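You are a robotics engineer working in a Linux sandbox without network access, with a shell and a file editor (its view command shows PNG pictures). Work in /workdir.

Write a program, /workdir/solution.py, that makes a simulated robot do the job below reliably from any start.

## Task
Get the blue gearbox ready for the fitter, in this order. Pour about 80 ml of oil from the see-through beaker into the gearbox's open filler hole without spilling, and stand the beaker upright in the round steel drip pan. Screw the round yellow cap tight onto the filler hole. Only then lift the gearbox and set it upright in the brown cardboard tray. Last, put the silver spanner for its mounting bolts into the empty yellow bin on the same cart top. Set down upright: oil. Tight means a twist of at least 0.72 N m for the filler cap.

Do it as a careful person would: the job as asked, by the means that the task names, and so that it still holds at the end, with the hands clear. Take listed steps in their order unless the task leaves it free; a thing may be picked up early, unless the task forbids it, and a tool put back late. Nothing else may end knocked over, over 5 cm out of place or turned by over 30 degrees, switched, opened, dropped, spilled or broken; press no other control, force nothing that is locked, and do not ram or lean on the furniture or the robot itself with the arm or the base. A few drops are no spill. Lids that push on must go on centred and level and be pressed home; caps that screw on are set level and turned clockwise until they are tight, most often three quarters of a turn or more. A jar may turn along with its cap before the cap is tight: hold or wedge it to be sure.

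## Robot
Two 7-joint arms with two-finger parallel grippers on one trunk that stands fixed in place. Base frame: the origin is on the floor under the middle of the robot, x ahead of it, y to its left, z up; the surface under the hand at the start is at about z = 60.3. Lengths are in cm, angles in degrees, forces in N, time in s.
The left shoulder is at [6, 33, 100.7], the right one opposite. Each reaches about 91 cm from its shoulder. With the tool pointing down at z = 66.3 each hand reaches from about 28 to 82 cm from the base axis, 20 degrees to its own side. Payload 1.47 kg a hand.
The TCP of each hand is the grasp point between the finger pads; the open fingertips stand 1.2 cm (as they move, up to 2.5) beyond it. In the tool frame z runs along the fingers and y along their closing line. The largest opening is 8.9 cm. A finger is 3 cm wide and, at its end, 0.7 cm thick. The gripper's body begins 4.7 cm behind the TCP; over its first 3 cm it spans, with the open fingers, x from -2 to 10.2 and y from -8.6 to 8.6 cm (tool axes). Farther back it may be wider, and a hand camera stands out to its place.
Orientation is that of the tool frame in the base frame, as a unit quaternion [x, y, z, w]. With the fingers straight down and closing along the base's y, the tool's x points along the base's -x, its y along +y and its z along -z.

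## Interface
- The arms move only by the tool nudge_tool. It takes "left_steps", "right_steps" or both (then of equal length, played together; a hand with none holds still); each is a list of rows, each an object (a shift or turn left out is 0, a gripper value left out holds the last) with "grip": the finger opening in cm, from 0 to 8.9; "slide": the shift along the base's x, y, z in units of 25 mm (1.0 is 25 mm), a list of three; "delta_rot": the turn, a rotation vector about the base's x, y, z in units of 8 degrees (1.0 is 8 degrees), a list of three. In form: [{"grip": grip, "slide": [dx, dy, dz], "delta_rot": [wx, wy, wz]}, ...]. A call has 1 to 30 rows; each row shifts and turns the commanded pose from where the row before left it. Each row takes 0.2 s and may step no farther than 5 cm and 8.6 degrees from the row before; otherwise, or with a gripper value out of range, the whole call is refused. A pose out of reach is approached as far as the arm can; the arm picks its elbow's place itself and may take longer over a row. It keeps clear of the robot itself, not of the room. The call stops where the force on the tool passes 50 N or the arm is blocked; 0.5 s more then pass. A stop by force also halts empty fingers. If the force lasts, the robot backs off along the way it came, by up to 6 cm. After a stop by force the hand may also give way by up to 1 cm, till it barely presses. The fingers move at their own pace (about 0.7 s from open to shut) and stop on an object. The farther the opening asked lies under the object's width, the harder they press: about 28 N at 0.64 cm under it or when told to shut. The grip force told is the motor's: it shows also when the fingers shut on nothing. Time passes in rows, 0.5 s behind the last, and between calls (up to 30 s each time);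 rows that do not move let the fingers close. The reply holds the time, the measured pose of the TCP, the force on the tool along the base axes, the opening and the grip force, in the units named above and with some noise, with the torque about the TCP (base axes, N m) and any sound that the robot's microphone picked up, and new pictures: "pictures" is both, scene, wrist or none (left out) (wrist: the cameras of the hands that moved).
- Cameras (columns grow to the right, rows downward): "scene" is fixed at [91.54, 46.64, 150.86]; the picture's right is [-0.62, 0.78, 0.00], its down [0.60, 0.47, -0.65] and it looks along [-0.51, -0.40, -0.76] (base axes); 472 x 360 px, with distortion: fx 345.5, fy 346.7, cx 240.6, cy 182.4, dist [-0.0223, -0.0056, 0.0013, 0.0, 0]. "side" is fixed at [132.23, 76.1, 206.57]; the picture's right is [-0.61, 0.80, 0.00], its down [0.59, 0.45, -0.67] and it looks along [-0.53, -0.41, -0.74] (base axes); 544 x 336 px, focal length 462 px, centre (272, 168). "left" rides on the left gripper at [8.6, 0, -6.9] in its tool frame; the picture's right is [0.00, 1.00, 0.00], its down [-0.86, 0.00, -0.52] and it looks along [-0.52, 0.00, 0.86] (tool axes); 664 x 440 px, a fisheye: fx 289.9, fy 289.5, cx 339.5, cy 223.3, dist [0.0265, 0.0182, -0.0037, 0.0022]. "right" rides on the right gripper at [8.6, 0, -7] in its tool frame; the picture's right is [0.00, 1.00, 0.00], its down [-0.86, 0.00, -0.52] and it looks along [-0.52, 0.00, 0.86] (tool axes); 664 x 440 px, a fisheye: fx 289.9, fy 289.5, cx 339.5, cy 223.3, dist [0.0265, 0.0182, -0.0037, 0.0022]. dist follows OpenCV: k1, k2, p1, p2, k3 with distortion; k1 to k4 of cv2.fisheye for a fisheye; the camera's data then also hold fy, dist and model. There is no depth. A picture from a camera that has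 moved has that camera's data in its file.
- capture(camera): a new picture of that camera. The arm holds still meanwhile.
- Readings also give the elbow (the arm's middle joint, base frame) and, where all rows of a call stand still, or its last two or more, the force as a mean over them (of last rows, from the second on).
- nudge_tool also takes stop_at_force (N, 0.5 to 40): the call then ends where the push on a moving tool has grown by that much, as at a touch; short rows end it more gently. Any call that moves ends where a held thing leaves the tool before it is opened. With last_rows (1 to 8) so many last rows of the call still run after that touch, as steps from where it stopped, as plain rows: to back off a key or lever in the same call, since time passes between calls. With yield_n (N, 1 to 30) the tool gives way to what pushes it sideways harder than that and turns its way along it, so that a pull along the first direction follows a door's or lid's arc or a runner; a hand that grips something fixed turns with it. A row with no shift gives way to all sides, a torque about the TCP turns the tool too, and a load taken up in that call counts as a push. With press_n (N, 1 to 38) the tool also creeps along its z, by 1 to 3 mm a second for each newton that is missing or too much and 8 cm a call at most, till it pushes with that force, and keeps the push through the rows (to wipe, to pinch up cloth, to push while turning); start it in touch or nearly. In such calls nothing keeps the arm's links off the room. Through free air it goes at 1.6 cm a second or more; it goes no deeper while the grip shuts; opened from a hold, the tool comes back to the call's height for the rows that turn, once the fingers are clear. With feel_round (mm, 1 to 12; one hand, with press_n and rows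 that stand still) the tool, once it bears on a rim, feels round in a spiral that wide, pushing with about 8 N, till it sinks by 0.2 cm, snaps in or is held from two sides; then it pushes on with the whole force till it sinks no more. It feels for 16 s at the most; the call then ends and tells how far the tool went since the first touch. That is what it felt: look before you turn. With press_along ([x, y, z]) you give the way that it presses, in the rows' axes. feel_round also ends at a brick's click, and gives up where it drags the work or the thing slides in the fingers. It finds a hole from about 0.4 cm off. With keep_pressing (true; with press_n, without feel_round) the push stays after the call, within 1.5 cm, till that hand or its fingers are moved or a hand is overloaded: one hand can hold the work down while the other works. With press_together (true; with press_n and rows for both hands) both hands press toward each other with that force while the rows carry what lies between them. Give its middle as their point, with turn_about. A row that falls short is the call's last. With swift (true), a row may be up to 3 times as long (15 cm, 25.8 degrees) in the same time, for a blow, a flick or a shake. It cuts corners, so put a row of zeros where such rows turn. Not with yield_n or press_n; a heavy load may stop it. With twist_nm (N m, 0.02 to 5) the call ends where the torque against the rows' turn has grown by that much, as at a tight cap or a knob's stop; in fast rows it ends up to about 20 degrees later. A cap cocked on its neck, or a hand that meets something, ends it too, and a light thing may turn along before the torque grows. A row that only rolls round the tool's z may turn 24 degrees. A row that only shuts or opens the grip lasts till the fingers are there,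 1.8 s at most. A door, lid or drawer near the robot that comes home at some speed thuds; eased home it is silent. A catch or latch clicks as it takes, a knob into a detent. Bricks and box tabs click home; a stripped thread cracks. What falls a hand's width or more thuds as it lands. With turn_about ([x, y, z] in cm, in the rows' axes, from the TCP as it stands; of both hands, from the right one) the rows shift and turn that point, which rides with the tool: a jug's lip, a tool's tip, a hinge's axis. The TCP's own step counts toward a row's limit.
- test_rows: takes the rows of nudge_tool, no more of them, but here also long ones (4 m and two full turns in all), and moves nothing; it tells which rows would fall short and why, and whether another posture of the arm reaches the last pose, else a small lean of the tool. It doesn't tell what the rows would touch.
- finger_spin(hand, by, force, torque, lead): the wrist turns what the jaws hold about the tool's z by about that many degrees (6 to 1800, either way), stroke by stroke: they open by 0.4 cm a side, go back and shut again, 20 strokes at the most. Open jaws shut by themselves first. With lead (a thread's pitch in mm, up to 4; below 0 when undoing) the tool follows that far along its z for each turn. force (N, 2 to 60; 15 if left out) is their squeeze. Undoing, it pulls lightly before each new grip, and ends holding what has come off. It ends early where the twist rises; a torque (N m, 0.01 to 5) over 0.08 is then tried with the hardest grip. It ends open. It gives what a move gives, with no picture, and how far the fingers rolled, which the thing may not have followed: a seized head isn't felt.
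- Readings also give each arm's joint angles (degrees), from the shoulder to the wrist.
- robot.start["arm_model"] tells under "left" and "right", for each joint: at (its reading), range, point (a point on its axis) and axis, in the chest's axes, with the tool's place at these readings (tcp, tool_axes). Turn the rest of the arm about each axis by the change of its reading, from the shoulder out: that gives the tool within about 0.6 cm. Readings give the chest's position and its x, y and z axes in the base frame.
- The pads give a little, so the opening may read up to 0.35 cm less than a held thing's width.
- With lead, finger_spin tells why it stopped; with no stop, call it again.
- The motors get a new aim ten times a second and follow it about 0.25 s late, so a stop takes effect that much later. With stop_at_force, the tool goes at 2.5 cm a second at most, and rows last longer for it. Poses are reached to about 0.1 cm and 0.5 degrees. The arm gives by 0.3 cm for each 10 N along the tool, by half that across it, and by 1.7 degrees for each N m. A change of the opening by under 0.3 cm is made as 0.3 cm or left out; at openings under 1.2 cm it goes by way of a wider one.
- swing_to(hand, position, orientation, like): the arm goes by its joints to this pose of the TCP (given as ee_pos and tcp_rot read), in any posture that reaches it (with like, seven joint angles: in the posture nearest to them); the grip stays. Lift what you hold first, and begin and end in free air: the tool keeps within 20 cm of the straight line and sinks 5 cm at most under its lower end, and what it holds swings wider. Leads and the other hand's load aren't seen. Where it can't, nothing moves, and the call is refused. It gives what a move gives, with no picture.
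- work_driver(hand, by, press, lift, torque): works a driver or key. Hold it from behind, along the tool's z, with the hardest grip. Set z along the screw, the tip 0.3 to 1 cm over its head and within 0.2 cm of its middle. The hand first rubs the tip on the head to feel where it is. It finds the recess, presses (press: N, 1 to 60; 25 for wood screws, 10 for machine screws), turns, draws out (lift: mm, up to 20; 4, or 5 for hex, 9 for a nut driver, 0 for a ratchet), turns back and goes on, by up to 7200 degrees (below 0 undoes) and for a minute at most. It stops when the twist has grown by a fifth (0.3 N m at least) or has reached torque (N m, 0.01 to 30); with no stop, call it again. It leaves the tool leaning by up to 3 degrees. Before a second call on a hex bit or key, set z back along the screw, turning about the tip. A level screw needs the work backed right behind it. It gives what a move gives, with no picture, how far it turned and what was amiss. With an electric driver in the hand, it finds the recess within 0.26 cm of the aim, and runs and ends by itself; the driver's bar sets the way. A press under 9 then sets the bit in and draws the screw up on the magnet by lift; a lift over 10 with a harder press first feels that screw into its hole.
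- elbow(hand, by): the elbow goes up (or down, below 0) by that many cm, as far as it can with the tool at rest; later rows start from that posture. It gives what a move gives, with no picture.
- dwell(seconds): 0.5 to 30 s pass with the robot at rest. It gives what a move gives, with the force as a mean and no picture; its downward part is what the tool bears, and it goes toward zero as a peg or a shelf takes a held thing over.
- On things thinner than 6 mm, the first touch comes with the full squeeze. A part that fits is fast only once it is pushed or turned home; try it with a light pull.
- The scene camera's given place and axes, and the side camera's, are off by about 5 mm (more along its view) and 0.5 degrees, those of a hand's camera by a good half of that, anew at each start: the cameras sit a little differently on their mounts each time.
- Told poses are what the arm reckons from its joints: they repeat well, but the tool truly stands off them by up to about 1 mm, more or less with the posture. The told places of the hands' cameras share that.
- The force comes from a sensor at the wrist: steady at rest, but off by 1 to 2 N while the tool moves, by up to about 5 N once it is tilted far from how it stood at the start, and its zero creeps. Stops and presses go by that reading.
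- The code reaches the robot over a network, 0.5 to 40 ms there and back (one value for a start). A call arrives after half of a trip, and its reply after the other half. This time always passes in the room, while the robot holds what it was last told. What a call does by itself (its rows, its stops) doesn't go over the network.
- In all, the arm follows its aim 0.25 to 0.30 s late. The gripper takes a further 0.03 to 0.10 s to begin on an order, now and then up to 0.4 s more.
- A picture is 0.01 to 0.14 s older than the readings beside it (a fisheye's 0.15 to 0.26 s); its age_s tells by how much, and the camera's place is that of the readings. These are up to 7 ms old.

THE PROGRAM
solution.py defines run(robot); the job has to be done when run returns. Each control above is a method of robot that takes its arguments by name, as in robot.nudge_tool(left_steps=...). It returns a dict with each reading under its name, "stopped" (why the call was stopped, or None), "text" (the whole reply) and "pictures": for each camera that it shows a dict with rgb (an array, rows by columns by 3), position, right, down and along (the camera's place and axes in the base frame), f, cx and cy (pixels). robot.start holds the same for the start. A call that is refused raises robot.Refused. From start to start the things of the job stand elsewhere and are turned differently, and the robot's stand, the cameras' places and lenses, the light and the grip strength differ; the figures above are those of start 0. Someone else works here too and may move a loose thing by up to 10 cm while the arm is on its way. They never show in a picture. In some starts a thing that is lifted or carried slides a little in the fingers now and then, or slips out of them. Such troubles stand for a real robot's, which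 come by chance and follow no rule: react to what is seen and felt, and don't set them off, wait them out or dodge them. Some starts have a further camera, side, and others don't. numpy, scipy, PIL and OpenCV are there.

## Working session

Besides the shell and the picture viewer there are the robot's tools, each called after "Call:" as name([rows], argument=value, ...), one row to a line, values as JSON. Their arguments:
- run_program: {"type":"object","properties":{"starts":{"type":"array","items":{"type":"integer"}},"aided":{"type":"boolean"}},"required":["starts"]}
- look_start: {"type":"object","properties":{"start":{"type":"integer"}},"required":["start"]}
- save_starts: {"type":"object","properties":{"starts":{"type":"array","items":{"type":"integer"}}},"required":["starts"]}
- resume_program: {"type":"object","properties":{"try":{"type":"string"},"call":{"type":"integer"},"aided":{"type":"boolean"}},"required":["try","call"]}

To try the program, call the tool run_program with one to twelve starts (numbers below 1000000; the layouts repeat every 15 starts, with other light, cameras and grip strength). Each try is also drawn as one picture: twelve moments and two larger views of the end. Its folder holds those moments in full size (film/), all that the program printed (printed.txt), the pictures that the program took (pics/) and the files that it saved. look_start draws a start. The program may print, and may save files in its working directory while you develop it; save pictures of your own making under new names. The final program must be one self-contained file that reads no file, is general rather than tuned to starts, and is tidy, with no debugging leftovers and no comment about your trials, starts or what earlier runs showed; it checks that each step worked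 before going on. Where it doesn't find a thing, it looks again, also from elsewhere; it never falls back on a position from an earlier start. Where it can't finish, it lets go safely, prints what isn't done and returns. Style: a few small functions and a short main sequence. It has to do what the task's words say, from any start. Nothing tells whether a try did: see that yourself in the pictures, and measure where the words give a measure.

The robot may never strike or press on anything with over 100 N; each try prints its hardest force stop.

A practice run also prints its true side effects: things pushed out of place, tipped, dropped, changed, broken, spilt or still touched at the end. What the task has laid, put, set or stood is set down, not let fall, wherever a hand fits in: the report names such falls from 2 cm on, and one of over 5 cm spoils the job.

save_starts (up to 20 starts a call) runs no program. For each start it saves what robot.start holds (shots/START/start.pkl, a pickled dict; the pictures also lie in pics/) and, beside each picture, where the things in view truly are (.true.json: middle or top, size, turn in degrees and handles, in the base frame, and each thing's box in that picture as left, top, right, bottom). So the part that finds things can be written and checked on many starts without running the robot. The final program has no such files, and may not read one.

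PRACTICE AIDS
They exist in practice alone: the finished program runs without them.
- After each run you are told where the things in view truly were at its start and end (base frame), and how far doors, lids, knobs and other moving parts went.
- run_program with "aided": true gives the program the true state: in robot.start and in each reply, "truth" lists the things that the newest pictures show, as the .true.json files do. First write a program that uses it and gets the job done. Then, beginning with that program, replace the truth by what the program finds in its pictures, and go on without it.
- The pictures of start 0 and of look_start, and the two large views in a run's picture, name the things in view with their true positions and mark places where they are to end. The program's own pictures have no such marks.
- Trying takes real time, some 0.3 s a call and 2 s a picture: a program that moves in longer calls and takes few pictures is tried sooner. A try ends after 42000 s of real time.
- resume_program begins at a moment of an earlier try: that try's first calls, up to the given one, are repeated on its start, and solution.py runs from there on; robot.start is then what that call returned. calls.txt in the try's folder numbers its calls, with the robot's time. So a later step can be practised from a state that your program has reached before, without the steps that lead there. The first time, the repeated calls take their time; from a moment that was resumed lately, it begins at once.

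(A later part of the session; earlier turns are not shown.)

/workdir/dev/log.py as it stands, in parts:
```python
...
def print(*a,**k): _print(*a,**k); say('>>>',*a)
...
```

View /workdir/runs/027_start40/film.png

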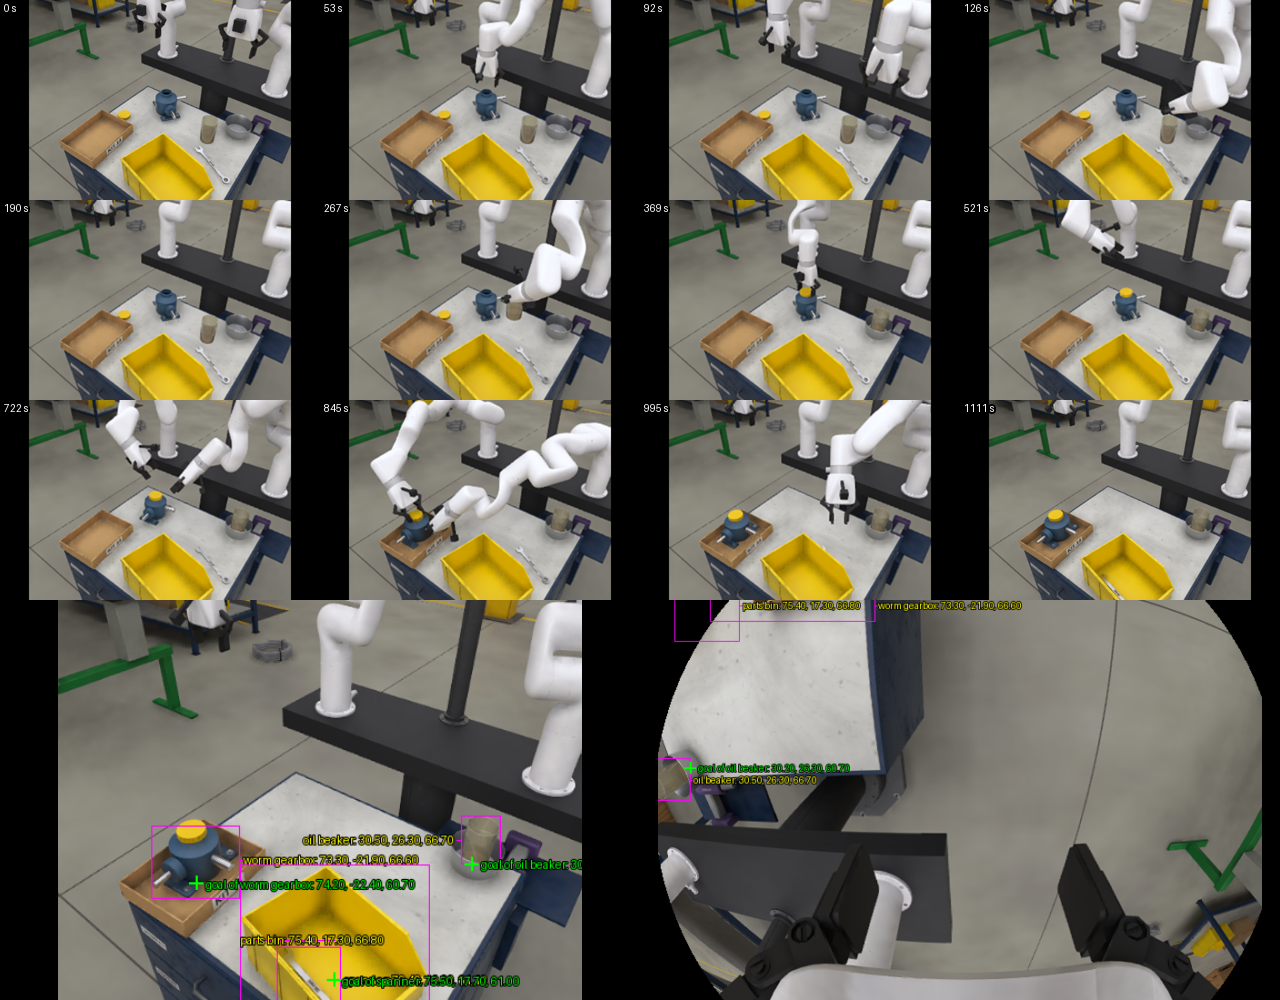

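```bash
cd /workdir; grep -v "NOTE None | stops so far: [0-9]* *$" runs/027_start40/log.txt | sed -e 's/pack_gearbox\/carry_gearbox\//pg\//' -e 's/ q\[[^]]*\]//g' | awk '/^#29[0-9] /{p=1} /^#326|^#327/{p=0} p' | cut -c1-260; echo ......; grep -v "NOTE None | stops so far: [0-9]* *$" runs/027_start40/log.txt | sed -e 's/pack_gearbox\/carry_gearbox\//pg\//' -e 's/ q\[[^]]*\]//g' | awk '/^#35[0-9] /{p=1} /^#434/{p=0} p' | grep -E "haul|land|PLAN|TRUTH|carry_gearbox " | cut -c1-260
```

```text
#294 t532 r7 pg/approach  | L10 [43.8 0.6 79.5 58.6 -32.1 -12.1] F[-0.1 -0.5 -1.0] T[-0.02 0.0 0.01] w3.8 g0.1 | R10 [39.3 -13.3 84.6 128.2 54.8 -0.1] F[0.1 -0.6 -0.4] T[0.11 0.02 -0.03] w8.84 g0.0
  REFINE gearbox pg/approach/in_place/refine v73 z79 err [-0.09 -0.06  0.06] share 0.89
#299 t538 r6 pg/approach  | L9 [43.7 0.6 73.5 57.9 -32.2 -12.1] F[0.0 -0.6 -1.0] T[-0.02 0.02 -0.01] w3.8 g0.1 | R9 [39.3 -13.3 78.5 128.3 55.4 -0.2] F[0.1 -0.6 -0.5] T[0.12 0.03 -0.03] w8.84 g0.0
  REFINE gearbox pg/approach/in_place/refine v75 z73 err [-0.1   0.    0.52] share 0.81
#304 t542 r5 pg/approach  | L6 [43.8 0.8 69.5 58.4 -31.8 -11.8] F[0.0 -0.5 -0.7] T[-0.01 0.01 -0.01] w3.8 g0.1 | R6 [39.4 -13.2 74.6 128.5 55.0 0.4] F[0.1 -0.6 -0.5] T[0.11 0.03 -0.02] w8.84 g0.0
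  REFINE gearbox pg/approach/in_place/refine v77 z69 err [-0.06  0.03  0.12] share 0.79
#309 t545 r2 pg/approach  | L2 [43.7 0.7 69.4 58.5 -32.1 -12.2] F[0.1 -0.6 -0.8] T[0.0 0.02 -0.02] w3.8 g0.1 | R2 [39.3 -13.2 74.5 128.4 55.0 -0.1] F[0.2 -0.6 -0.5] T[0.11 0.03 -0.02] w8.84 g0.0
#310 t548 r3 pack_gearbox/carry_gearbox  | L6 [43.5 -1.2 66.5 58.0 -32.1 -12.1] F[0.2 -0.6 -0.7] T[0.01 0.04 -0.03] w3.8 g0.0 | R6 [37.6 -10.9 72.4 127.9 55.0 -0.2] F[0.2 -0.6 -0.5] T[0.13 0.04 -0.02] w8.84 g0.0
#312 t550 r5 pack_gearbox/carry_gearbox  | L1 [43.4 -1.2 66.4 57.7 -32.1 -12.0] F[-1.8 0.3 -0.8] T[-0.07 -0.15 0.01] w1.75 g25.3 | R1 [37.6 -10.9 72.5 127.8 55.0 -0.1] F[1.9 1.2 -0.4] T[0.25 -0.13 -0.04] w6.37 g25.1
#313 t552 r5 pg/haul/move  | L5 [43.3 -1.2 73.6 57.5 -31.8 -12.0] F[-1.5 -1.5 -8.0] T[0.16 -0.18 -0.14] w1.75 g25.2 | R5 [37.5 -10.9 79.5 127.3 55.1 -0.7] F[1.5 0.2 -16.0] T[0.42 -0.2 -0.02] w6.37 g24.6
#314 t553 r3 pg/haul/move  | L1 [43.4 -1.2 73.5 57.1 -31.7 -11.8] F[-0.7 -0.6 -9.3] T[0.15 -0.17 -0.05] w1.75 g24.8 | R1 [37.5 -10.9 79.5 127.1 55.0 -0.5] F[0.6 -0.6 -14.7] T[0.43 -0.23 -0.09] w6.37 g25.0
#315 t556 r13 pg/haul/move  | L12 [59.2 -8.6 73.6 43.0 -31.9 -11.9] F[-1.6 0.9 -11.1] T[0.05 -0.25 -0.15] w1.75 g25.3 | R12 [51.2 -16.6 79.5 113.0 54.9 -0.5] F[1.2 -1.8 -12.5] T[0.53 -0.52 -0.06] w6.37 g24.9
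#316 t558 r7 pg/land/move  | L11 [59.4 -8.7 71.4 43.1 -31.8 -11.9] F[-1.6 0.0 -8.7] T[0.1 -0.17 -0.08] w1.75 g24.4 | R11 [51.2 -16.6 77.4 112.7 54.7 -0.7] F[1.2 -1.0 -13.2] T[0.38 -0.48 -0.08] w6.37 g25.1
   NOTE stopped in row 6 (left hand): the force on the tool changed by as much as was asked; the commanded pose now lies on the row's line, as far along as the tool got | stopped in row 6 (left hand): the force on the tool changed by as much as was asked; the 
#318 t560 r3 pg/land  | L2 [59.3 -8.7 71.4 43.1 -32.0 -12.1] F[-4.0 3.7 -4.0] T[-0.03 -0.09 -0.15] w1.75 g25.2 | R2 [51.1 -16.6 77.3 112.9 54.7 -0.8] F[-2.8 -4.0 -2.5] T[0.36 -0.96 -0.28] w6.37 g25.0
#320 t562 r3 pg/land  | L1 [59.4 -8.7 71.4 43.0 -32.0 -12.1] F[-4.5 4.6 -2.4] T[-0.07 -0.13 -0.21] w1.75 g25.0 | R1 [51.2 -16.5 77.3 113.0 54.6 -0.9] F[-3.8 -4.6 -0.9] T[0.39 -0.96 -0.27] w6.37 g24.8
#322 t564 r3 pg/land  | L1 [59.4 -8.7 71.4 42.8 -32.0 -12.4] F[-3.8 3.4 -1.8] T[-0.09 -0.16 -0.27] w1.75 g25.3 | R1 [51.2 -16.5 77.3 113.2 54.5 -0.9] F[-2.7 -3.9 -2.0] T[0.36 -0.96 -0.14] w6.37 g24.9
#324 t569 r14 pg/move  | L14 [43.3 -1.2 73.0 58.3 -31.9 -11.9] F[-1.3 0.1 -9.4] T[0.02 -0.17 -0.17] w1.75 g24.8 | R14 [37.5 -10.9 79.1 128.2 54.9 0.1] F[1.7 -1.2 -14.1] T[0.57 -0.3 0.0] w6.37 g24.6
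#325 t572 r11 pg/land/move  | L10 [43.3 -1.3 67.3 58.4 -31.8 -11.9] F[-2.3 -0.3 -9.9] T[0.07 -0.16 -0.1] w1.75 g24.9 | R10 [37.5 -10.9 73.4 127.9 55.0 -0.2] F[2.3 -0.6 -13.4] T[0.56 -0.43 -0.22] w6.37 g24.7
......
   PLAN_CARRY [ 42.76 -13.17   3.85]
   PLAN_GRIPS {'left': array([  0. ,   0. ,  76.1, 170. ,   0. ,   0. ]), 'right': array([ 12.23,  -3.04,  68.64,   0.  , -18.  ,  48.  ])}
#379 t660 r4 pack_gearbox/carry_gearbox  | L7 [37.5 -11.0 72.5 -131.3 -0.1 0.0] F[0.5 -0.7 0.2] T[0.1 0.08 0.0] w8.88 g0.1 | R7 [43.8 -1.9 66.4 58.2 -18.2 48.0] F[-0.1 -1.2 -0.8] T[0.13 0.06 -0.14] w3.8 g0.1
#381 t662 r4 pack_gearbox/carry_gearbox  | L1 [37.5 -11.0 72.5 -131.3 -0.0 -0.1] F[0.2 -0.5 0.3] T[0.1 0.08 0.01] w6.37 g25.2 | R1 [43.9 -2.0 66.1 58.8 -17.7 47.7] F[2.5 -1.8 -0.7] T[0.23 -0.15 0.07] w1.75 g25.3
#382 t663 r3 pg/haul/move  | L2 [37.3 -11.0 75.0 -130.7 -0.4 -0.6] F[-1.5 -2.3 -7.3] T[0.27 -0.25 -0.24] w6.37 g24.6 | R2 [43.7 -1.8 68.9 61.3 -16.0 47.8] F[1.3 0.5 -14.4] T[0.71 -0.5 0.07] w1.75 g24.5
#383 t664 r3 pg/haul/move  | L1 [37.6 -11.0 75.1 -129.7 -0.2 -0.3] F[-0.2 -2.0 -11.7] T[0.2 0.01 -0.25] w6.37 g24.3 | R1 [43.9 -1.7 69.1 62.2 -16.3 47.7] F[1.4 0.5 -11.4] T[0.5 -0.41 0.22] w1.75 g24.3
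#384 t667 r8 pg/haul/move  | L11 [40.2 -11.9 74.9 -156.9 0.4 -0.5] F[-1.0 2.2 -14.8] T[0.21 0.19 -0.07] w6.37 g24.8 | R11 [50.0 -7.0 69.0 34.2 -17.1 47.7] F[1.2 -3.4 -7.8] T[0.24 -0.46 0.32] w1.75 g25.6
#385 t670 r8 pg/haul/move  | L11 [42.7 -13.2 75.0 -182.6 0.1 -0.5] F[-1.0 2.3 -13.4] T[0.41 0.14 -0.09] w6.37 g25.1 | R11 [53.6 -13.0 69.1 8.8 -16.7 47.6] F[1.4 -3.8 -9.2] T[-0.12 -0.57 0.41] w1.75 g24.7
#386 t671 r4 pg/land/move  | L3 [42.7 -13.2 73.4 -182.6 0.0 -0.5] F[-0.9 2.5 -13.7] T[0.24 0.15 -0.08] w6.37 g24.6 | R3 [53.6 -13.0 67.6 8.8 -16.7 47.6] F[1.4 -3.7 -8.7] T[-0.01 -0.54 0.39] w1.75 g25.1
#388 t673 r3 pg/land  | L2 [42.7 -13.3 72.9 -182.6 -0.1 -0.5] F[-1.4 2.6 -12.1] T[0.27 0.12 -0.04] w6.37 g24.9 | R2 [53.6 -13.1 67.2 9.0 -16.5 47.6] F[1.8 -4.3 -10.1] T[0.01 -0.63 0.37] w1.75 g24.6
#390 t675 r3 pg/land  | L2 [42.8 -13.3 72.7 -182.4 0.2 -0.5] F[-1.4 3.5 -8.7] T[0.25 0.18 0.01] w6.37 g24.6 | R2 [53.7 -13.1 66.8 8.8 -16.8 47.6] F[2.4 -4.8 -10.3] T[-0.11 -0.4 0.46] w1.75 g25.4
#392 t677 r3 pg/land  | L2 [42.9 -13.3 72.6 -182.4 0.6 -0.3] F[-0.5 4.6 -5.9] T[0.29 0.47 -0.02] w6.37 g24.9 | R2 [53.7 -13.1 66.5 8.0 -17.4 47.6] F[3.0 -4.0 -7.7] T[-0.16 -0.22 0.25] w1.75 g25.3
#394 t678 r3 pg/land  | L1 [43.0 -13.3 72.5 -182.3 0.5 -0.3] F[-2.4 7.3 -0.5] T[0.36 0.42 0.0] w6.37 g25.6 | R1 [53.7 -13.1 66.5 7.8 -17.5 47.7] F[1.2 -4.5 -4.1] T[-0.08 -0.12 0.15] w1.75 g25.0
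#396 t680 r3 pg/land  | L1 [43.0 -13.3 72.5 -182.3 0.4 -0.5] F[-3.3 7.9 0.3] T[0.32 0.27 0.04] w6.37 g25.3 | R1 [53.7 -13.1 66.5 8.0 -17.4 47.8] F[-0.3 -6.0 1.0] T[-0.01 -0.16 0.27] w1.75 g24.7
#398 t682 r3 pg/land  | L1 [43.0 -13.3 72.5 -182.3 0.2 -0.6] F[-1.3 4.6 -1.5] T[0.58 0.36 0.08] w6.37 g25.2 | R1 [53.7 -13.1 66.5 8.1 -17.4 47.8] F[-0.3 -5.5 0.0] T[-0.04 -0.31 0.17] w1.75 g25.3
#400 t685 r7 pack_gearbox/carry_gearbox  | L1 [43.0 -13.4 72.6 -182.3 0.0 -0.6] F[0.6 -0.8 0.5] T[0.12 0.1 0.01] w8.88 g0.1 | R1 [53.7 -13.1 66.5 8.4 -17.0 47.7] F[-0.1 -0.7 -0.4] T[0.14 0.01 -0.04] w3.83 g0.0
#401 t687 r8 pack_gearbox/carry_gearbox  | L7 [42.8 -13.5 75.6 -182.3 0.1 0.1] F[0.6 -0.8 0.2] T[0.13 0.09 0.01] w8.88 g0.0 | R7 [54.9 -15.1 68.3 7.3 -17.9 47.8] F[0.0 -0.6 -0.4] T[0.11 0.01 -0.02] w3.83 g0.0
#402 t690 r13 pack_gearbox/carry_gearbox  | L13 [42.8 -13.5 94.6 -182.3 0.1 0.1] F[0.8 -0.8 0.2] T[0.12 0.13 0.01] w8.88 g0.0 | R13 [54.9 -15.2 87.4 7.1 -17.9 47.9] F[-0.2 -0.7 -0.5] T[0.13 -0.01 -0.05] w3.83 g0.1
   TRUTH gearbox [ 37.58 -11.01  58.  ] -> [ 43.   -13.37   8.  ] z 66.2
   PLAN_CARRY [ 71.6  -25.14   3.85]
   PLAN_GRIPS {'right': array([  0.4 ,  -2.28,  75.26, 100.  ,  40.  ,   0.  ]), 'left': array([ -1.48,  10.88,  69.23,  90.  , -32.  , -24.  ])}
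```

```bash
cd /workdir; for s in 33 38; do echo == $s; grep -v "NOTE None | stops so far: [0-9]* *$" runs/027_start$s/log.txt | sed -e 's/ q\[[^]]*\]//g' -e 's/ | R0.*//' | grep -E "take_up|pour/|MEASURE|measure.*FIT|FIT.*pour_oil|stand_beaker" | grep -v dwell | cut -c1-220; done
```

```text
== 33
#73 t135 r4 pour_oil/take_up/grip  | L1 [72.2 21.8 69.5 62.1 45.3 0.0] F[-0.7 0.2 0.5] T[-0.06 -0.06 -0.04] w6.87 g27.8
#74 t137 r3 pour_oil/take_up  | L4 [72.2 21.9 71.5 62.1 45.3 0.0] F[-0.2 0.1 -1.9] T[-0.05 -0.02 -0.03] w6.87 g27.7
  FIT pour_oil/measure/measure/find_rim/fit_outline (array([ 2.27, -0.08, -1.29]), array([0.88], dtype=float32))
  FIT pour_oil/measure/measure/fit_outline (array([-0.28,  0.04,  5.17]), array([0.98], dtype=float32))
   MEASURE 198.6 rim [0.69 0.08 2.52] pitch 2.9 true 5
#86 t171 r281 pour_oil/pour/lean_to  | L20 [39.2 6.7 76.5 -126.4 -1.5 0.3] F[0.2 0.3 -2.3] T[-0.11 0.06 -0.01] w6.76 g27.1
  FIT pour_oil/pour/find_rim/fit_outline (array([ 2.33, -0.05, -1.28]), array([0.69], dtype=float32))
  REFINE gearbox pour_oil/pour/in_place/refine v24 z76 err [ 0.27 -0.02  0.86] share 0.75
#89 t176 r405 pour_oil/pour/lean_to  | L17 [39.1 6.5 76.5 -126.6 -11.4 -0.2] F[-0.3 0.2 -2.3] T[-0.09 0.0 -0.02] w6.76 g27.4
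#90 t180 r615 pour_oil/pour/lean_to  | L17 [38.9 6.1 76.7 -126.3 -20.9 0.1] F[-0.4 0.1 -1.5] T[-0.08 -0.01 -0.03] w6.76 g27.0
#92 t189 r222 pour_oil/pour/lean_to  | L10 [39.4 6.7 76.5 -126.5 -1.9 -0.3] F[0.0 0.2 -1.5] T[-0.07 0.03 -0.01] w6.76 g27.6
#93 t194 r201 pour_oil/pour/lean_to  | L21 [39.0 6.4 83.5 -126.5 47.9 0.2] F[0.8 0.1 -2.0] T[-0.05 0.11 -0.07] w6.76 g27.3
  FIT pour_oil/measure/measure/find_rim/fit_outline (array([ 2.29, -0.09, -1.25]), array([0.87], dtype=float32))
  FIT pour_oil/measure/measure/fit_outline (array([-0.16,  0.04,  8.03]), array([0.96], dtype=float32))
   MEASURE 108.3 rim [0.73 0.09 2.5 ] pitch 3.9 true 2
#97 t199 r3 pour_oil/stand_beaker/bring_beaker/travel/rise  | L2 [39.1 6.4 86.3 -126.5 47.7 0.1] F[0.7 0.2 -2.2] T[-0.08 0.12 -0.07] w6.76 g26.7
#98 t203 r18 pour_oil/stand_beaker/bring_beaker/travel  | L17 [60.3 19.6 86.3 -107.4 45.4 0.2] F[0.6 0.1 -1.9] T[-0.04 0.08 -0.07] w6.76 g27.4
  FIND pan pour_oil/stand_beaker/bring_beaker/relocate/find v26 z86 err [-0.18 -0.1   0.  ] sure 1.57 next 0.64 (0.2s)
#101 t208 r8 pour_oil/stand_beaker/bring_beaker/travel  | L17 [37.6 27.2 86.2 -104.9 44.8 -0.0] F[0.8 0.2 -1.9] T[-0.04 0.1 -0.08] w6.76 g28.1
  FIT pour_oil/stand_beaker/measure/measure/find_rim/fit_outline (array([ 2.08, -0.04, -0.81]), array([0.93], dtype=float32))
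  FIT pour_oil/stand_beaker/measure/measure/fit_outline (array([-0.57,  0.  ,  7.94]), array([0.98], dtype=float32))
   MEASURE 111.0 rim [0.9  0.04 2.04] pitch 3.8 true 5
#105 t214 r5 pour_oil/stand_beaker/set_down  | L6 [37.6 27.5 78.6 -104.8 49.0 0.0] F[0.7 0.2 -2.0] T[-0.08 0.08 -0.1] w6.76 g27.9
#106 t218 r7 pour_oil/stand_beaker/set_down  | L12 [37.6 27.6 71.6 -104.8 48.9 -0.0] F[0.8 0.2 -1.9] T[-0.06 0.08 -0.08] w6.76 g28.1
#107 t221 r5 pour_oil/stand_beaker/set_down/touch_down  | L17 [37.6 27.5 70.5 -104.8 48.9 -0.0] F[0.6 0.2 -0.2] T[-0.1 0.09 -0.07] w6.76 g28.2
#108 t222 r2 pour_oil/stand_beaker/set_down/grip  | L1 [37.6 27.5 70.5 -104.8 48.9 -0.0] F[0.6 0.0 -0.4] T[-0.04 0.05 -0.07] w8.88 g0.1
#109 t223 r3 pour_oil/stand_beaker/set_down  | L6 [37.5 27.5 75.5 -104.8 48.9 -0.0] F[0.6 0.1 -0.4] T[-0.06 0.07 -0.07] w8.88 g0.1
#110 t225 r2 pour_oil/stand_beaker/set_down/rise  | L4 [37.5 27.6 86.4 -104.8 48.7 0.0] F[0.2 0.1 -0.6] T[-0.09 0.04 -0.04] w8.88 g0.1
  FIND beaker pour_oil/stand_beaker/relocate/find v28 z86 err [-0.07 -0.15  0.  ] sure 1.88 next 0.90 (0.3s)
  FIND pan pour_oil/stand_beaker/relocate/find v28 z86 err [-0.16 -0.16  0.  ] sure 1.78 next 0.80 (0.2s)
#139 t274 r4 fit_cap/set_cap_on/take_up/grip  | R1 [60.0 -13.0 62.4 91.3 -0.1 -0.1] F[0.1 -0.2 -0.3] T[0.05 0.0 0.01] w6.36 g28.0
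#140 t275 r3 fit_cap/set_cap_on/take_up  | R4 [60.0 -12.9 64.5 91.3 -0.1 -0.1] F[0.1 -0.2 -0.4] T[0.04 0.0 0.02] w6.36 g27.4
#343 t589 r3 stow_spanner/move_spanner/take_up/grip  | L1 [47.1 36.6 62.9 1.1 -0.3 -0.3] F[0.5 0.1 -0.1] T[-0.03 0.03 -0.02] w1.36 g28.1
#344 t590 r3 stow_spanner/move_spanner/take_up  | L4 [47.0 36.6 64.8 1.1 -0.3 -0.3] F[0.3 0.2 -1.2] T[-0.04 0.06 -0.03] w1.36 g28.3
#385 t659 r2 stow_spanner/move_spanner/take_up/grip  | L1 [47.0 37.2 62.8 3.6 -0.2 0.1] F[0.4 0.0 0.0] T[-0.02 0.03 -0.02] w1.36 g27.9
#386 t660 r3 stow_spanner/move_spanner/take_up  | L4 [46.9 37.3 64.8 3.6 -0.2 0.1] F[-0.1 0.0 -1.4] T[-0.02 0.0 -0.01] w1.36 g27.5
== 38
#73 t137 r4 pour_oil/take_up/grip  | L1 [65.0 11.4 69.5 50.4 45.1 -0.3] F[-0.4 0.7 -0.1] T[-0.08 -0.02 0.0] w6.92 g24.5
#74 t138 r3 pour_oil/take_up  | L4 [65.0 11.4 71.5 50.3 44.9 -0.3] F[-0.2 0.3 -2.6] T[-0.03 -0.01 0.01] w6.92 g24.8
  FIT pour_oil/measure/measure/find_rim/fit_outline (array([ 2.26,  0.08, -1.63]), array([0.72], dtype=float32))
  FIT pour_oil/measure/measure/fit_outline (array([-0.  ,  0.02,  5.26]), array([0.98], dtype=float32))
   MEASURE 195.6 rim [ 0.45 -0.08  2.75] pitch -0.0 true 0
#85 t170 r251 pour_oil/pour/lean_to  | L22 [42.0 -15.0 76.3 -112.4 -4.7 -0.0] F[-0.1 0.5 -2.6] T[-0.16 0.02 0.0] w6.92 g24.4
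  FIT pour_oil/pour/find_rim/fit_outline (array([ 2.43,  0.16, -1.77]), array([0.53], dtype=float32))
  REFINE gearbox pour_oil/pour/in_place/refine v24 z76 err [ 0.06 -0.07 -0.2 ] share 0.74
#88 t175 r403 pour_oil/pour/lean_to  | L17 [42.0 -15.1 76.2 -112.3 -14.7 -0.1] F[-0.2 0.4 -2.3] T[-0.15 0.02 0.0] w6.92 g24.7
#89 t179 r566 pour_oil/pour/lean_to  | L17 [41.9 -15.4 76.4 -112.1 -24.5 -0.0] F[0.0 0.3 -2.2] T[-0.1 0.04 0.02] w6.92 g24.9
#91 t188 r236 pour_oil/pour/lean_to  | L10 [42.2 -14.8 76.1 -112.4 -5.2 0.3] F[-0.1 0.2 -2.1] T[-0.1 0.01 -0.01] w6.92 g24.5
#92 t193 r198 pour_oil/pour/lean_to  | L21 [41.8 -15.7 83.1 -112.2 44.8 -0.2] F[-0.1 0.4 -2.2] T[-0.08 -0.01 -0.02] w6.76 g20.6
  FIT pour_oil/measure/measure/find_rim/fit_outline (array([ 2.37,  0.08, -1.36]), array([0.83], dtype=float32))
  FIT pour_oil/measure/measure/fit_outline (array([-0.05,  0.09,  7.53]), array([1.], dtype=float32))
   MEASURE 123.5 rim [ 0.72 -0.08  2.64] pitch 0.1 true 1
#96 t203 r161 pour_oil/pour/lean_to  | L24 [42.0 -15.2 76.6 -112.3 -13.7 -0.1] F[-0.1 0.3 -2.1] T[-0.11 0.01 -0.01] w6.76 g21.0
  FIT pour_oil/pour/find_rim/fit_outline (array([ 2.37,  0.06, -1.35]), array([0.79], dtype=float32))
  REFINE gearbox pour_oil/pour/in_place/refine v26 z77 err [ 0.07 -0.07 -0.26] share 0.68
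#99 t208 r267 pour_oil/pour/lean_to  | L18 [41.7 -15.7 76.8 -112.2 -24.3 -0.1] F[0.0 0.1 -1.7] T[-0.08 0.04 0.01] w6.76 g20.6
#101 t217 r108 pour_oil/pour/lean_to  | L6 [41.8 -15.1 76.6 -112.3 -14.4 0.1] F[0.0 0.1 -2.1] T[-0.08 0.04 0.0] w6.76 g19.8
#102 t222 r221 pour_oil/pour/lean_to  | L24 [41.9 -15.4 83.4 -112.1 45.5 -0.0] F[-0.2 0.2 -2.1] T[-0.04 -0.03 -0.02] w6.76 g20.4
  FIT pour_oil/measure/measure/find_rim/fit_outline (array([ 2.42,  0.07, -1.33]), array([0.82], dtype=float32))
  FIT pour_oil/measure/measure/fit_outline (array([0.21, 0.09, 7.48]), array([1.], dtype=float32))
   MEASURE 125.3 rim [ 0.77 -0.07  2.65] pitch -1.2 true 2
#106 t232 r147 pour_oil/pour/lean_to  | L25 [42.0 -15.1 76.7 -112.0 -15.3 -0.3] F[0.0 0.4 -2.0] T[-0.14 0.01 0.01] w6.76 g20.2
  FIT pour_oil/pour/find_rim/fit_outline (array([ 2.42,  0.09, -1.58]), array([0.62], dtype=float32))
  REFINE gearbox pour_oil/pour/in_place/refine v28 z77 err [ 0.04 -0.06 -0.16] share 0.71
#109 t238 r98 pour_oil/pour/lean_to  | L18 [41.8 -15.6 76.6 -112.1 -25.6 -0.0] F[-0.1 0.0 -1.5] T[-0.09 0.02 0.0] w6.76 g20.5
#111 t246 r34 pour_oil/pour/lean_to  | L6 [42.0 -15.1 76.5 -112.1 -15.3 0.3] F[-0.1 -0.2 -1.7] T[-0.05 0.01 0.0] w6.76 g20.2
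#112 t251 r94 pour_oil/pour/lean_to  | L24 [41.8 -15.4 83.2 -112.1 43.9 0.3] F[-0.1 0.1 -1.8] T[0.01 -0.03 -0.04] w6.76 g20.8
  FIT pour_oil/measure/measure/find_rim/fit_outline (array([ 2.18,  0.09, -0.62]), array([0.94], dtype=float32))
  FIT pour_oil/measure/measure/fit_outline (array([ 0.24, -0.02,  7.48]), array([1.], dtype=float32))
   MEASURE 125.1 rim [ 1.11 -0.09  1.98] pitch -2.9 true 3
#116 t261 r90 pour_oil/pour/lean_to  | L25 [41.8 -15.5 77.4 -112.0 -17.1 -0.3] F[-0.3 0.0 -1.7] T[-0.07 -0.01 0.0] w6.76 g20.7
  FIT pour_oil/pour/find_rim/fit_outline (array([ 2.15,  0.06, -0.62]), array([0.81], dtype=float32))
  REFINE gearbox pour_oil/pour/in_place/refine v30 z77 err [ 0.05 -0.05 -0.27] share 0.70
#119 t267 r69 pour_oil/pour/lean_to  | L18 [41.6 -16.2 77.4 -112.2 -27.3 0.1] F[-0.2 0.0 -1.9] T[-0.08 0.01 0.0] w6.76 g20.6
#121 t275 r33 pour_oil/pour/lean_to  | L6 [41.7 -15.5 77.4 -112.1 -17.4 0.2] F[-0.2 -0.1 -1.7] T[-0.07 0.01 0.01] w6.76 g21.2
#122 t280 r72 pour_oil/pour/lean_to  | L24 [42.0 -14.9 84.1 -112.2 42.3 -0.2] F[-0.2 0.0 -2.1] T[-0.02 -0.04 -0.01] w6.76 g21.1
  FIT pour_oil/measure/measure/find_rim/fit_outline (array([ 2.18,  0.08, -0.66]), array([0.94], dtype=float32))
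  FIT pour_oil/measure/measure/fit_outline (array([ 0.12, -0.01,  7.66]), array([1.], dtype=float32))
   MEASURE 119.5 rim [ 1.07 -0.08  2.01] pitch -3.5 true 1
#126 t286 r4 pour_oil/stand_beaker/bring_beaker/travel/rise  | L2 [42.0 -14.9 86.2 -112.1 42.4 -0.1] F[-0.2 -0.1 -2.2] T[-0.03 -0.03 -0.02] w6.76 g21.2
#127 t291 r23 pour_oil/stand_beaker/bring_beaker/travel  | L26 [56.4 21.3 86.2 -110.4 45.0 0.1] F[-0.3 0.0 -2.2] T[-0.03 -0.05 0.0] w6.76 g20.6
  FIND pan pour_oil/stand_beaker/bring_beaker/relocate/find v32 z86 err [-0.24  0.02  0.  ] sure 1.51 next 0.59 (0.3s)
#130 t297 r15 pour_oil/stand_beaker/bring_beaker/travel  | L17 [33.8 30.2 86.3 -113.4 45.1 -0.4] F[-0.4 -0.2 -1.9] T[0.0 -0.05 -0.01] w6.76 g21.2
  FIT pour_oil/stand_beaker/measure/measure/find_rim/fit_outline (array([ 2.  ,  0.07, -0.56]), array([0.97], dtype=float32))
  FIT pour_oil/stand_beaker/measure/measure/fit_outline (array([ 0.1 , -0.01,  7.71]), array([1.], dtype=float32))
   MEASURE 118.2 rim [ 1.01 -0.07  1.81] pitch -0.7 true 0
#134 t303 r8 pour_oil/stand_beaker/set_down  | L5 [34.0 30.6 78.8 -113.4 44.5 0.1] F[-0.1 -0.3 -1.9] T[0.04 -0.03 -0.04] w6.76 g20.9
#135 t307 r12 pour_oil/stand_beaker/set_down  | L12 [34.1 30.6 72.0 -113.4 44.0 0.0] F[-0.3 0.1 -2.2] T[-0.04 -0.04 -0.01] w6.76 g20.7
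#136 t309 r8 pour_oil/stand_beaker/set_down/touch_down  | L17 [34.1 30.6 71.0 -113.5 44.2 -0.0] F[-0.5 -0.4 -0.9] T[-0.07 0.03 -0.04] w6.76 g21.1
#137 t310 r2 pour_oil/stand_beaker/set_down/grip  | L1 [34.1 30.6 71.0 -113.5 44.2 -0.0] F[-0.3 -0.3 -0.5] T[-0.01 -0.03 -0.03] w8.88 g0.3
#138 t312 r3 pour_oil/stand_beaker/set_down  | L6 [34.0 30.7 76.0 -113.5 44.2 0.1] F[-0.2 -0.1 -0.4] T[-0.01 -0.03 -0.02] w8.88 g0.0
#139 t313 r3 pour_oil/stand_beaker/set_down/rise  | L4 [34.0 30.6 86.3 -113.5 44.2 0.1] F[-0.4 -0.3 -0.1] T[0.02 -0.05 -0.01] w8.88 g0.1
  FIND beaker pour_oil/stand_beaker/relocate/find v34 z86 err [ 0.09 -0.06  0.  ] sure 1.77 next 0.73 (0.3s)
  FIND pan pour_oil/stand_beaker/relocate/find v34 z86 err [-0.1   0.05  0.  ] sure 1.79 next 0.61 (0.3s)
#168 t362 r4 fit_cap/set_cap_on/take_up/grip  | R1 [61.6 -23.0 62.5 -9.8 -0.2 -0.1] F[0.0 0.1 -0.1] T[0.0 0.0 0.0] w6.31 g24.9
#169 t363 r3 fit_cap/set_cap_on/take_up  | R4 [61.5 -23.0 64.5 -9.8 -0.2 -0.1] F[0.0 0.0 0.0] T[0.01 -0.01 -0.01] w6.31 g24.6
#370 t684 r3 stow_spanner/move_spanner/take_up/grip  | L1 [45.8 19.2 62.8 -5.0 0.0 -0.1] F[0.4 -0.6 0.4] T[0.08 -0.16 0.02] w1.36 g25.4
#371 t685 r4 stow_spanner/move_spanner/take_up  | L4 [45.8 19.3 64.8 -5.0 -0.1 -0.2] F[-0.1 -0.8 -1.7] T[0.11 -0.02 -0.01] w1.36 g25.1
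```

```bash
cd /workdir; grep -n "PLAN_CARRY\|cost.*carry" runs/027_start40/log.txt; grep -E "FIND spanner|>>>|FIND_SP|TRUTH" runs/027_start36/log.txt | cut -c1-200; echo; for s in 30 31 32 33 34 35 36 37 38 39 40 41; do echo == $s $(grep -c "fit_cap  *| R" runs/027_start$s/log.txt) strokes, feel $(grep -c "fit_cap/set_cap_on  *| R5 " runs/027_start$s/log.txt), tighten $(grep -c "tighten_cap  *| [LR]3" runs/027_start$s/log.txt) $(grep "tighten_cap  *| [LR]3" runs/027_start$s/log.txt | tail -1 | sed 's/ q.*//; s/.*| //'); grep TRUTH runs/027_start$s/log.txt | grep -v spanner; done
```

```text
272:   cost 8.5 carry the gearbox
273:   PLAN_CARRY [ 51.2  -16.64  43.88]
320:   cost 8.4 carry the gearbox
321:   PLAN_CARRY [ 42.76 -13.17   3.85]
356:   cost 5.7 carry the gearbox
357:   PLAN_CARRY [ 71.6  -25.14   3.85]
394:   cost 6.0 carry the gearbox
395:   PLAN_CARRY [ 71.62 -25.13   3.9 ]
  FIND spanner survey/find v3 z92 err [ 16.74  22.8  178.52] sure 1.67 next 1.52 (0.8s)
  FIND spanner survey/find v17 z92 err [  16.75   22.34 -179.5 ] sure 1.70 next 1.42 (0.4s)
  FIND spanner survey/find v36 z92 err [ 16.73  22.52 179.63] sure 1.71 next 1.41 (0.4s)
  FIND spanner survey/find v50 z92 err [ 16.67  22.34 178.84] sure 1.67 next 1.50 (0.4s)
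  FIND spanner survey/find v62 z92 err [ 16.54  22.43 178.62] sure 1.65 next 1.49 (0.3s)
   TRUTH gearbox [ 48.49  -6.89 166.  ] -> [  53.67   -5.28 -140.  ] z 66.2
   TRUTH gearbox [  53.67   -5.28 -140.  ] -> [ 82.84   3.69 177.  ] z 73.2
  FIND spanner survey/find v88 z92 err [ 16.47  22.46 179.77] sure 1.72 next 1.46 (0.4s)
  FIND spanner stow_spanner/find_spanner/find v90 z92 err [17.93  8.71  2.49] sure 1.34 next 1.33 (0.3s)
  FIND spanner stow_spanner/find_spanner/find v90 z92 err [17.26 10.23  2.49] sure 1.22 next 1.12 (1.5s)
  FIND spanner stow_spanner/find_spanner/find v90 z92 err [17.71  7.1  10.62] sure 1.34 next 1.29 (1.6s)
  FIND spanner stow_spanner/find_spanner/find v90 z92 err [16.72 11.39 -3.72] sure 1.29 next 1.15 (2.0s)
  FIND spanner stow_spanner/find_spanner/find v90 z92 err [ 15.24  24.28 172.96] sure 1.20 next 1.14 (2.1s)
>>> Could not put the spanner into the bin: the spanner is out of sight
  FIND spanner survey/find v94 z92 err [0.18 0.04 0.48] sure 1.70 next 1.65 (1.0s)
  FIND spanner stow_spanner/find_spanner/find v96 z92 err [0.15 0.02 0.52] sure 2.00 next 1.18 (0.3s)
  FIND spanner stow_spanner/find_spanner/find v96 z92 err [-0.75  0.38 -4.51] sure 1.73 next 1.22 (1.7s)
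  FIND spanner stow_spanner/find_spanner/find v96 z92 err [-0.63 -0.38  5.37] sure 1.68 next 1.21 (1.5s)
  FIND spanner stow_spanner/find_spanner/find v96 z92 err [  -1.01   -0.58 -171.24] sure 1.44 next 1.17 (1.9s)
  FIND spanner stow_spanner/find_spanner/find v96 z92 err [-1.03 -1.02  8.95] sure 1.58 next 1.16 (1.9s)
   FIND_SPANNER 0
  FIND spanner stow_spanner/move_spanner/approach/relocate/find v97 z86 err [0.1  0.03 0.46] sure 1.96 next 1.11 (0.2s)
   TRUTH spanner [52.5 13.6 95. ] -> [83.8 31.  96. ] z 76.3
  FIND spanner stow_spanner/find_spanner/find v103 z92 err [ 0.31 -0.07 -0.19] sure 2.21 next 1.31 (0.2s)
  FIND spanner stow_spanner/find_spanner/find v103 z92 err [-0.43 -0.25 -5.14] sure 1.71 next 1.33 (1.2s)
  FIND spanner stow_spanner/find_spanner/find v103 z92 err [-0.32 -0.7   3.73] sure 1.80 next 1.32 (1.2s)
  FIND spanner stow_spanner/find_spanner/find v103 z92 err [  -0.99    1.78 -173.5 ] sure 1.49 next 1.20 (1.5s)
  FIND spanner stow_spanner/find_spanner/find v103 z92 err [-0.55 -1.4   6.25] sure 1.61 next 1.31 (1.6s)
   FIND_SPANNER 0
>>> The job is done.
>>> real 5854 calls 460 pics 104

== 30 6 strokes, feel 0, tighten 9 L3 [29.8 -5.8 73.2 8.5 -0.0 0.0] F[-0.1 -0.7 -0.1] T[0.07 0.08 0.93] w6.4 g27.6
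   TRUTH gearbox [  29.88   -5.77 -123.  ] -> [ 43.78  -2.09 -54.  ] z 66.2
   TRUTH gearbox [ 43.78  -2.09 -54.  ] -> [ 64.35   3.68 -94.  ] z 73.0
== 31 6 strokes, feel 0, tighten 11 L3 [45.4 -4.9 73.1 64.0 -0.2 0.3] F[0.5 -1.0 0.1] T[0.13 0.2 0.91] w6.36 g27.9
   TRUTH gearbox [ 45.47  -4.93 174.  ] -> [  70.59   -0.01 -104.  ] z 72.9
== 32 6 strokes, feel 0, tighten 9 L3 [36.3 -12.1 73.2 -9.5 -0.1 -0.4] F[2.3 -0.6 0.1] T[-0.32 0.07 0.9] w6.36 g28.0
   TRUTH gearbox [ 36.3  -11.95 -81.  ] -> [ 73.38  -7.89 -97.  ] z 73.3
== 33 6 strokes, feel 0, tighten 12 R3 [36.1 2.8 73.3 174.4 -0.2 -0.5] F[0.2 -2.9 1.7] T[0.6 -0.03 0.91] w6.36 g27.2
   TRUTH gearbox [36.06  2.81 -3.  ] -> [61.8 -0.1  0. ] z 73.2
== 34 6 strokes, feel 0, tighten 10 L3 [27.7 -6.3 73.3 -65.5 -0.0 -0.4] F[-2.4 -0.4 3.3] T[-0.03 0.06 0.91] w6.4 g27.6
   TRUTH gearbox [ 27.6   -6.27 -17.  ] -> [ 70.3  -6.1 -90. ] z 73.1
== 35 6 strokes, feel 0, tighten 11 R3 [50.3 -3.6 73.2 -30.0 0.4 -0.0] F[-1.4 -1.0 -0.1] T[0.02 -0.17 0.94] w6.37 g27.6
   TRUTH gearbox [50.15 -3.58 79.  ] -> [54.21 -3.32 66.  ] z 66.2
   TRUTH gearbox [54.21 -3.32 66.  ] -> [77.21 -1.22 66.  ] z 73.1
== 36 6 strokes, feel 0, tighten 9 L3 [48.5 -6.8 73.2 67.4 -0.1 0.3] F[-0.1 -1.1 0.3] T[0.01 0.01 0.91] w6.39 g27.7
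   TRUTH gearbox [ 48.49  -6.89 166.  ] -> [  53.67   -5.28 -140.  ] z 66.2
   TRUTH gearbox [  53.67   -5.28 -140.  ] -> [ 82.84   3.69 177.  ] z 73.2
== 37 6 strokes, feel 0, tighten 11 L3 [35.4 -4.0 73.3 -100.9 0.2 0.9] F[2.0 1.7 -0.3] T[-0.16 -0.46 0.94] w6.4 g27.9
   TRUTH gearbox [  35.5    -3.88 -170.  ] -> [ 53.39  -7.35 144.  ] z 66.2
   TRUTH gearbox [ 53.39  -7.35 144.  ] -> [ 80.08 -12.69 102.  ] z 73.1
== 38 6 strokes, feel 0, tighten 7 R3 [39.9 -19.7 73.2 29.2 0.1 0.9] F[-3.0 -0.7 0.5] T[0.48 0.2 0.89] w6.4 g25.2
   TRUTH gearbox [ 39.81 -19.58 -44.  ] -> [ 75.66  -6.15 -89.  ] z 73.0
== 39 6 strokes, feel 0, tighten 11 L3 [46.3 -3.9 73.2 72.9 -0.1 0.1] F[1.5 -2.5 0.1] T[0.06 0.05 0.94] w6.37 g28.0
   TRUTH gearbox [  46.46   -3.89 -177.  ] -> [ 69.81 -16.46  93.  ] z 73.1
== 40 6 strokes, feel 1, tighten 7 R3 [37.7 -10.8 73.2 11.4 -0.1 -0.6] F[0.5 0.9 -0.3] T[-0.33 0.08 0.92] w6.34 g24.5
   TRUTH gearbox [ 37.58 -11.01  58.  ] -> [ 43.   -13.37   8.  ] z 66.2
   TRUTH gearbox [ 43.   -13.37   8.  ] -> [43.95 -9.96 27.  ] z 66.2
   TRUTH gearbox [43.95 -9.96 27.  ] -> [ 71.39 -24.74   4.  ] z 73.0
== 41 6 strokes, feel 1, tighten 8 R3 [35.9 -15.9 73.2 -53.6 -0.3 0.3] F[-3.2 0.4 1.4] T[0.25 -0.19 0.92] w6.37 g27.1
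   TRUTH gearbox [ 35.74 -15.91   3.  ] -> [ 70.12  -7.04 -98.  ] z 73.2
```

```bash
cd /workdir; python3 - <<'EOF'
import re,glob,collections,numpy as np
D=collections.defaultdict(list)
for f in sorted(glob.glob('runs/027_*/log.txt')):
    for l in open(f):
        m=re.match(r'\s+FIND (\w+) (\S+) v(\d+) z\d+ (?:err )?\[(.*)\] sure (\S+) next (\S+)',l)
        if m:
            e=np.array(m[4].split(),float)
            D[m[1],'survey' if m[2].startswith('survey') else m[2].split('/')[0]+':'+m[2].split('/')[-2]].append((float(m[5]),float(m[6]),np.hypot(*e[:2]),abs(e[2]),f[14:16],m[3]))
for k,v in sorted(D.items()):
    ok=[x for x in v if x[2]<1.5]; bad=[x for x in v if x[2]>=1.5]
    print(k,len(v),'min sure %.2f max next %.2f min gap %.2f maxerr %.2f yaw %.1f'%(min(x[0] for x in ok),max(x[1] for x in ok),min(x[0]-x[1] for x in ok),max(x[2] for x in ok),max(x[3] for x in ok)),'BAD',[(x[0],x[4],x[5]) for x in bad][:8])
D=collections.defaultdict(list)
for f in sorted(glob.glob('runs/027_*/log.txt')):
    for l in open(f):
        m=re.match(r'\s+REFINE (\w+) (\S+) v(\d+) z\d+ (?:err )?\[(.*)\] share (\S+)',l)
        if m:
            e=np.array(m[4].split(),float); D[m[1],m[2]].append((float(m[5]),np.hypot(*e[:2]),abs(e[2])))
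for k,v in sorted(D.items()):
    v=np.array(v); print(k,len(v),'min share %.2f maxerr %.2f yaw %.1f'%(v[:,0].min(),v[:,1].max(),v[:,2].max()))
EOF
```

```text
('beaker', 'pour_oil:relocate') 27 min sure 1.24 max next 0.99 min gap 0.50 maxerr 0.37 yaw 0.0 BAD []
('beaker', 'survey') 25 min sure 1.15 max next 1.09 min gap 0.18 maxerr 0.45 yaw 0.0 BAD []
('bin', 'survey') 79 min sure 1.94 max next 1.54 min gap 0.58 maxerr 0.72 yaw 0.7 BAD []
('cap', 'fit_cap:relocate') 13 min sure 2.21 max next 0.81 min gap 1.41 maxerr 0.23 yaw 0.0 BAD []
('cap', 'survey') 37 min sure 1.86 max next 1.51 min gap 0.69 maxerr 0.58 yaw 0.0 BAD []
('gearbox', 'calibrate_cameras:relocate') 24 min sure 2.03 max next 1.26 min gap 0.97 maxerr 0.68 yaw 1.1 BAD []
('gearbox', 'fit_cap:relocate') 24 min sure 1.57 max next 1.04 min gap 1.11 maxerr 0.21 yaw 2.3 BAD []
('gearbox', 'pack_gearbox:relocate') 36 min sure 1.73 max next 1.14 min gap 0.76 maxerr 0.29 yaw 1.6 BAD []
('gearbox', 'pour_oil:relocate') 13 min sure 2.13 max next 1.05 min gap 1.14 maxerr 0.24 yaw 1.1 BAD []
('gearbox', 'survey') 63 min sure 1.62 max next 1.07 min gap 0.62 maxerr 0.60 yaw 2.0 BAD []
('gearbox', 'tighten_cap:relocate') 12 min sure 1.94 max next 0.92 min gap 1.16 maxerr 0.19 yaw 1.0 BAD []
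('pan', 'pour_oil:relocate') 24 min sure 1.41 max next 0.83 min gap 0.76 maxerr 0.31 yaw 0.0 BAD []
('pan', 'survey') 25 min sure 1.28 max next 0.98 min gap 0.42 maxerr 0.55 yaw 0.0 BAD []
('spanner', 'stow_spanner:find_spanner') 140 min sure 1.30 max next 1.58 min gap 0.05 maxerr 1.49 yaw 176.0 BAD [(1.46, '31', '89'), (1.52, '32', '76'), (1.55, '32', '76'), (1.47, '32', '83'), (1.59, '32', '83'), (1.43, '33', '93'), (1.62, '34', '76'), (1.43, '35', '86')]
('spanner', 'stow_spanner:relocate') 21 min sure 1.51 max next 1.50 min gap 0.32 maxerr 0.44 yaw 0.5 BAD []
('spanner', 'survey') 79 min sure 1.67 max next 1.66 min gap 0.05 maxerr 0.55 yaw 0.8 BAD [(1.67, '36', '3'), (1.7, '36', '17'), (1.71, '36', '36'), (1.67, '36', '50'), (1.65, '36', '62'), (1.72, '36', '88')]
('tray', 'pack_gearbox:relocate') 12 min sure 1.73 max next 1.09 min gap 0.83 maxerr 0.36 yaw 0.8 BAD []
('tray', 'survey') 63 min sure 1.79 max next 1.44 min gap 0.55 maxerr 0.56 yaw 1.0 BAD []
('beaker', 'pour_oil/approach/in_place/refine') 39 min share 0.58 maxerr 0.23 yaw 0.0
('bin', 'stow_spanner/move_spanner/in_place/refine') 11 min share 0.43 maxerr 0.64 yaw 0.9
('cap', 'fit_cap/set_cap_on/approach/in_place/refine') 36 min share 0.73 maxerr 0.15 yaw 0.0
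('gearbox', 'fit_cap/set_cap_on/approach/in_place/refine') 36 min share 0.54 maxerr 0.20 yaw 2.8
('gearbox', 'pack_gearbox/carry_gearbox/approach/in_place/refine') 57 min share 0.64 maxerr 0.21 yaw 1.3
('gearbox', 'pour_oil/pour/in_place/refine') 20 min share 0.57 maxerr 0.27 yaw 1.4
('gearbox', 'tighten_cap/approach/in_place/refine') 36 min share 0.51 maxerr 0.23 yaw 1.2
('spanner', 'stow_spanner/drag_spanner/approach/in_place/refine') 2 min share 0.85 maxerr 0.09 yaw 0.5
('spanner', 'stow_spanner/move_spanner/approach/in_place/refine') 49 min share 0.00 maxerr 9.11 yaw 2.4
('tray', 'pack_gearbox/carry_gearbox/in_place/refine') 12 min share 0.53 maxerr 0.31 yaw 1.3
```

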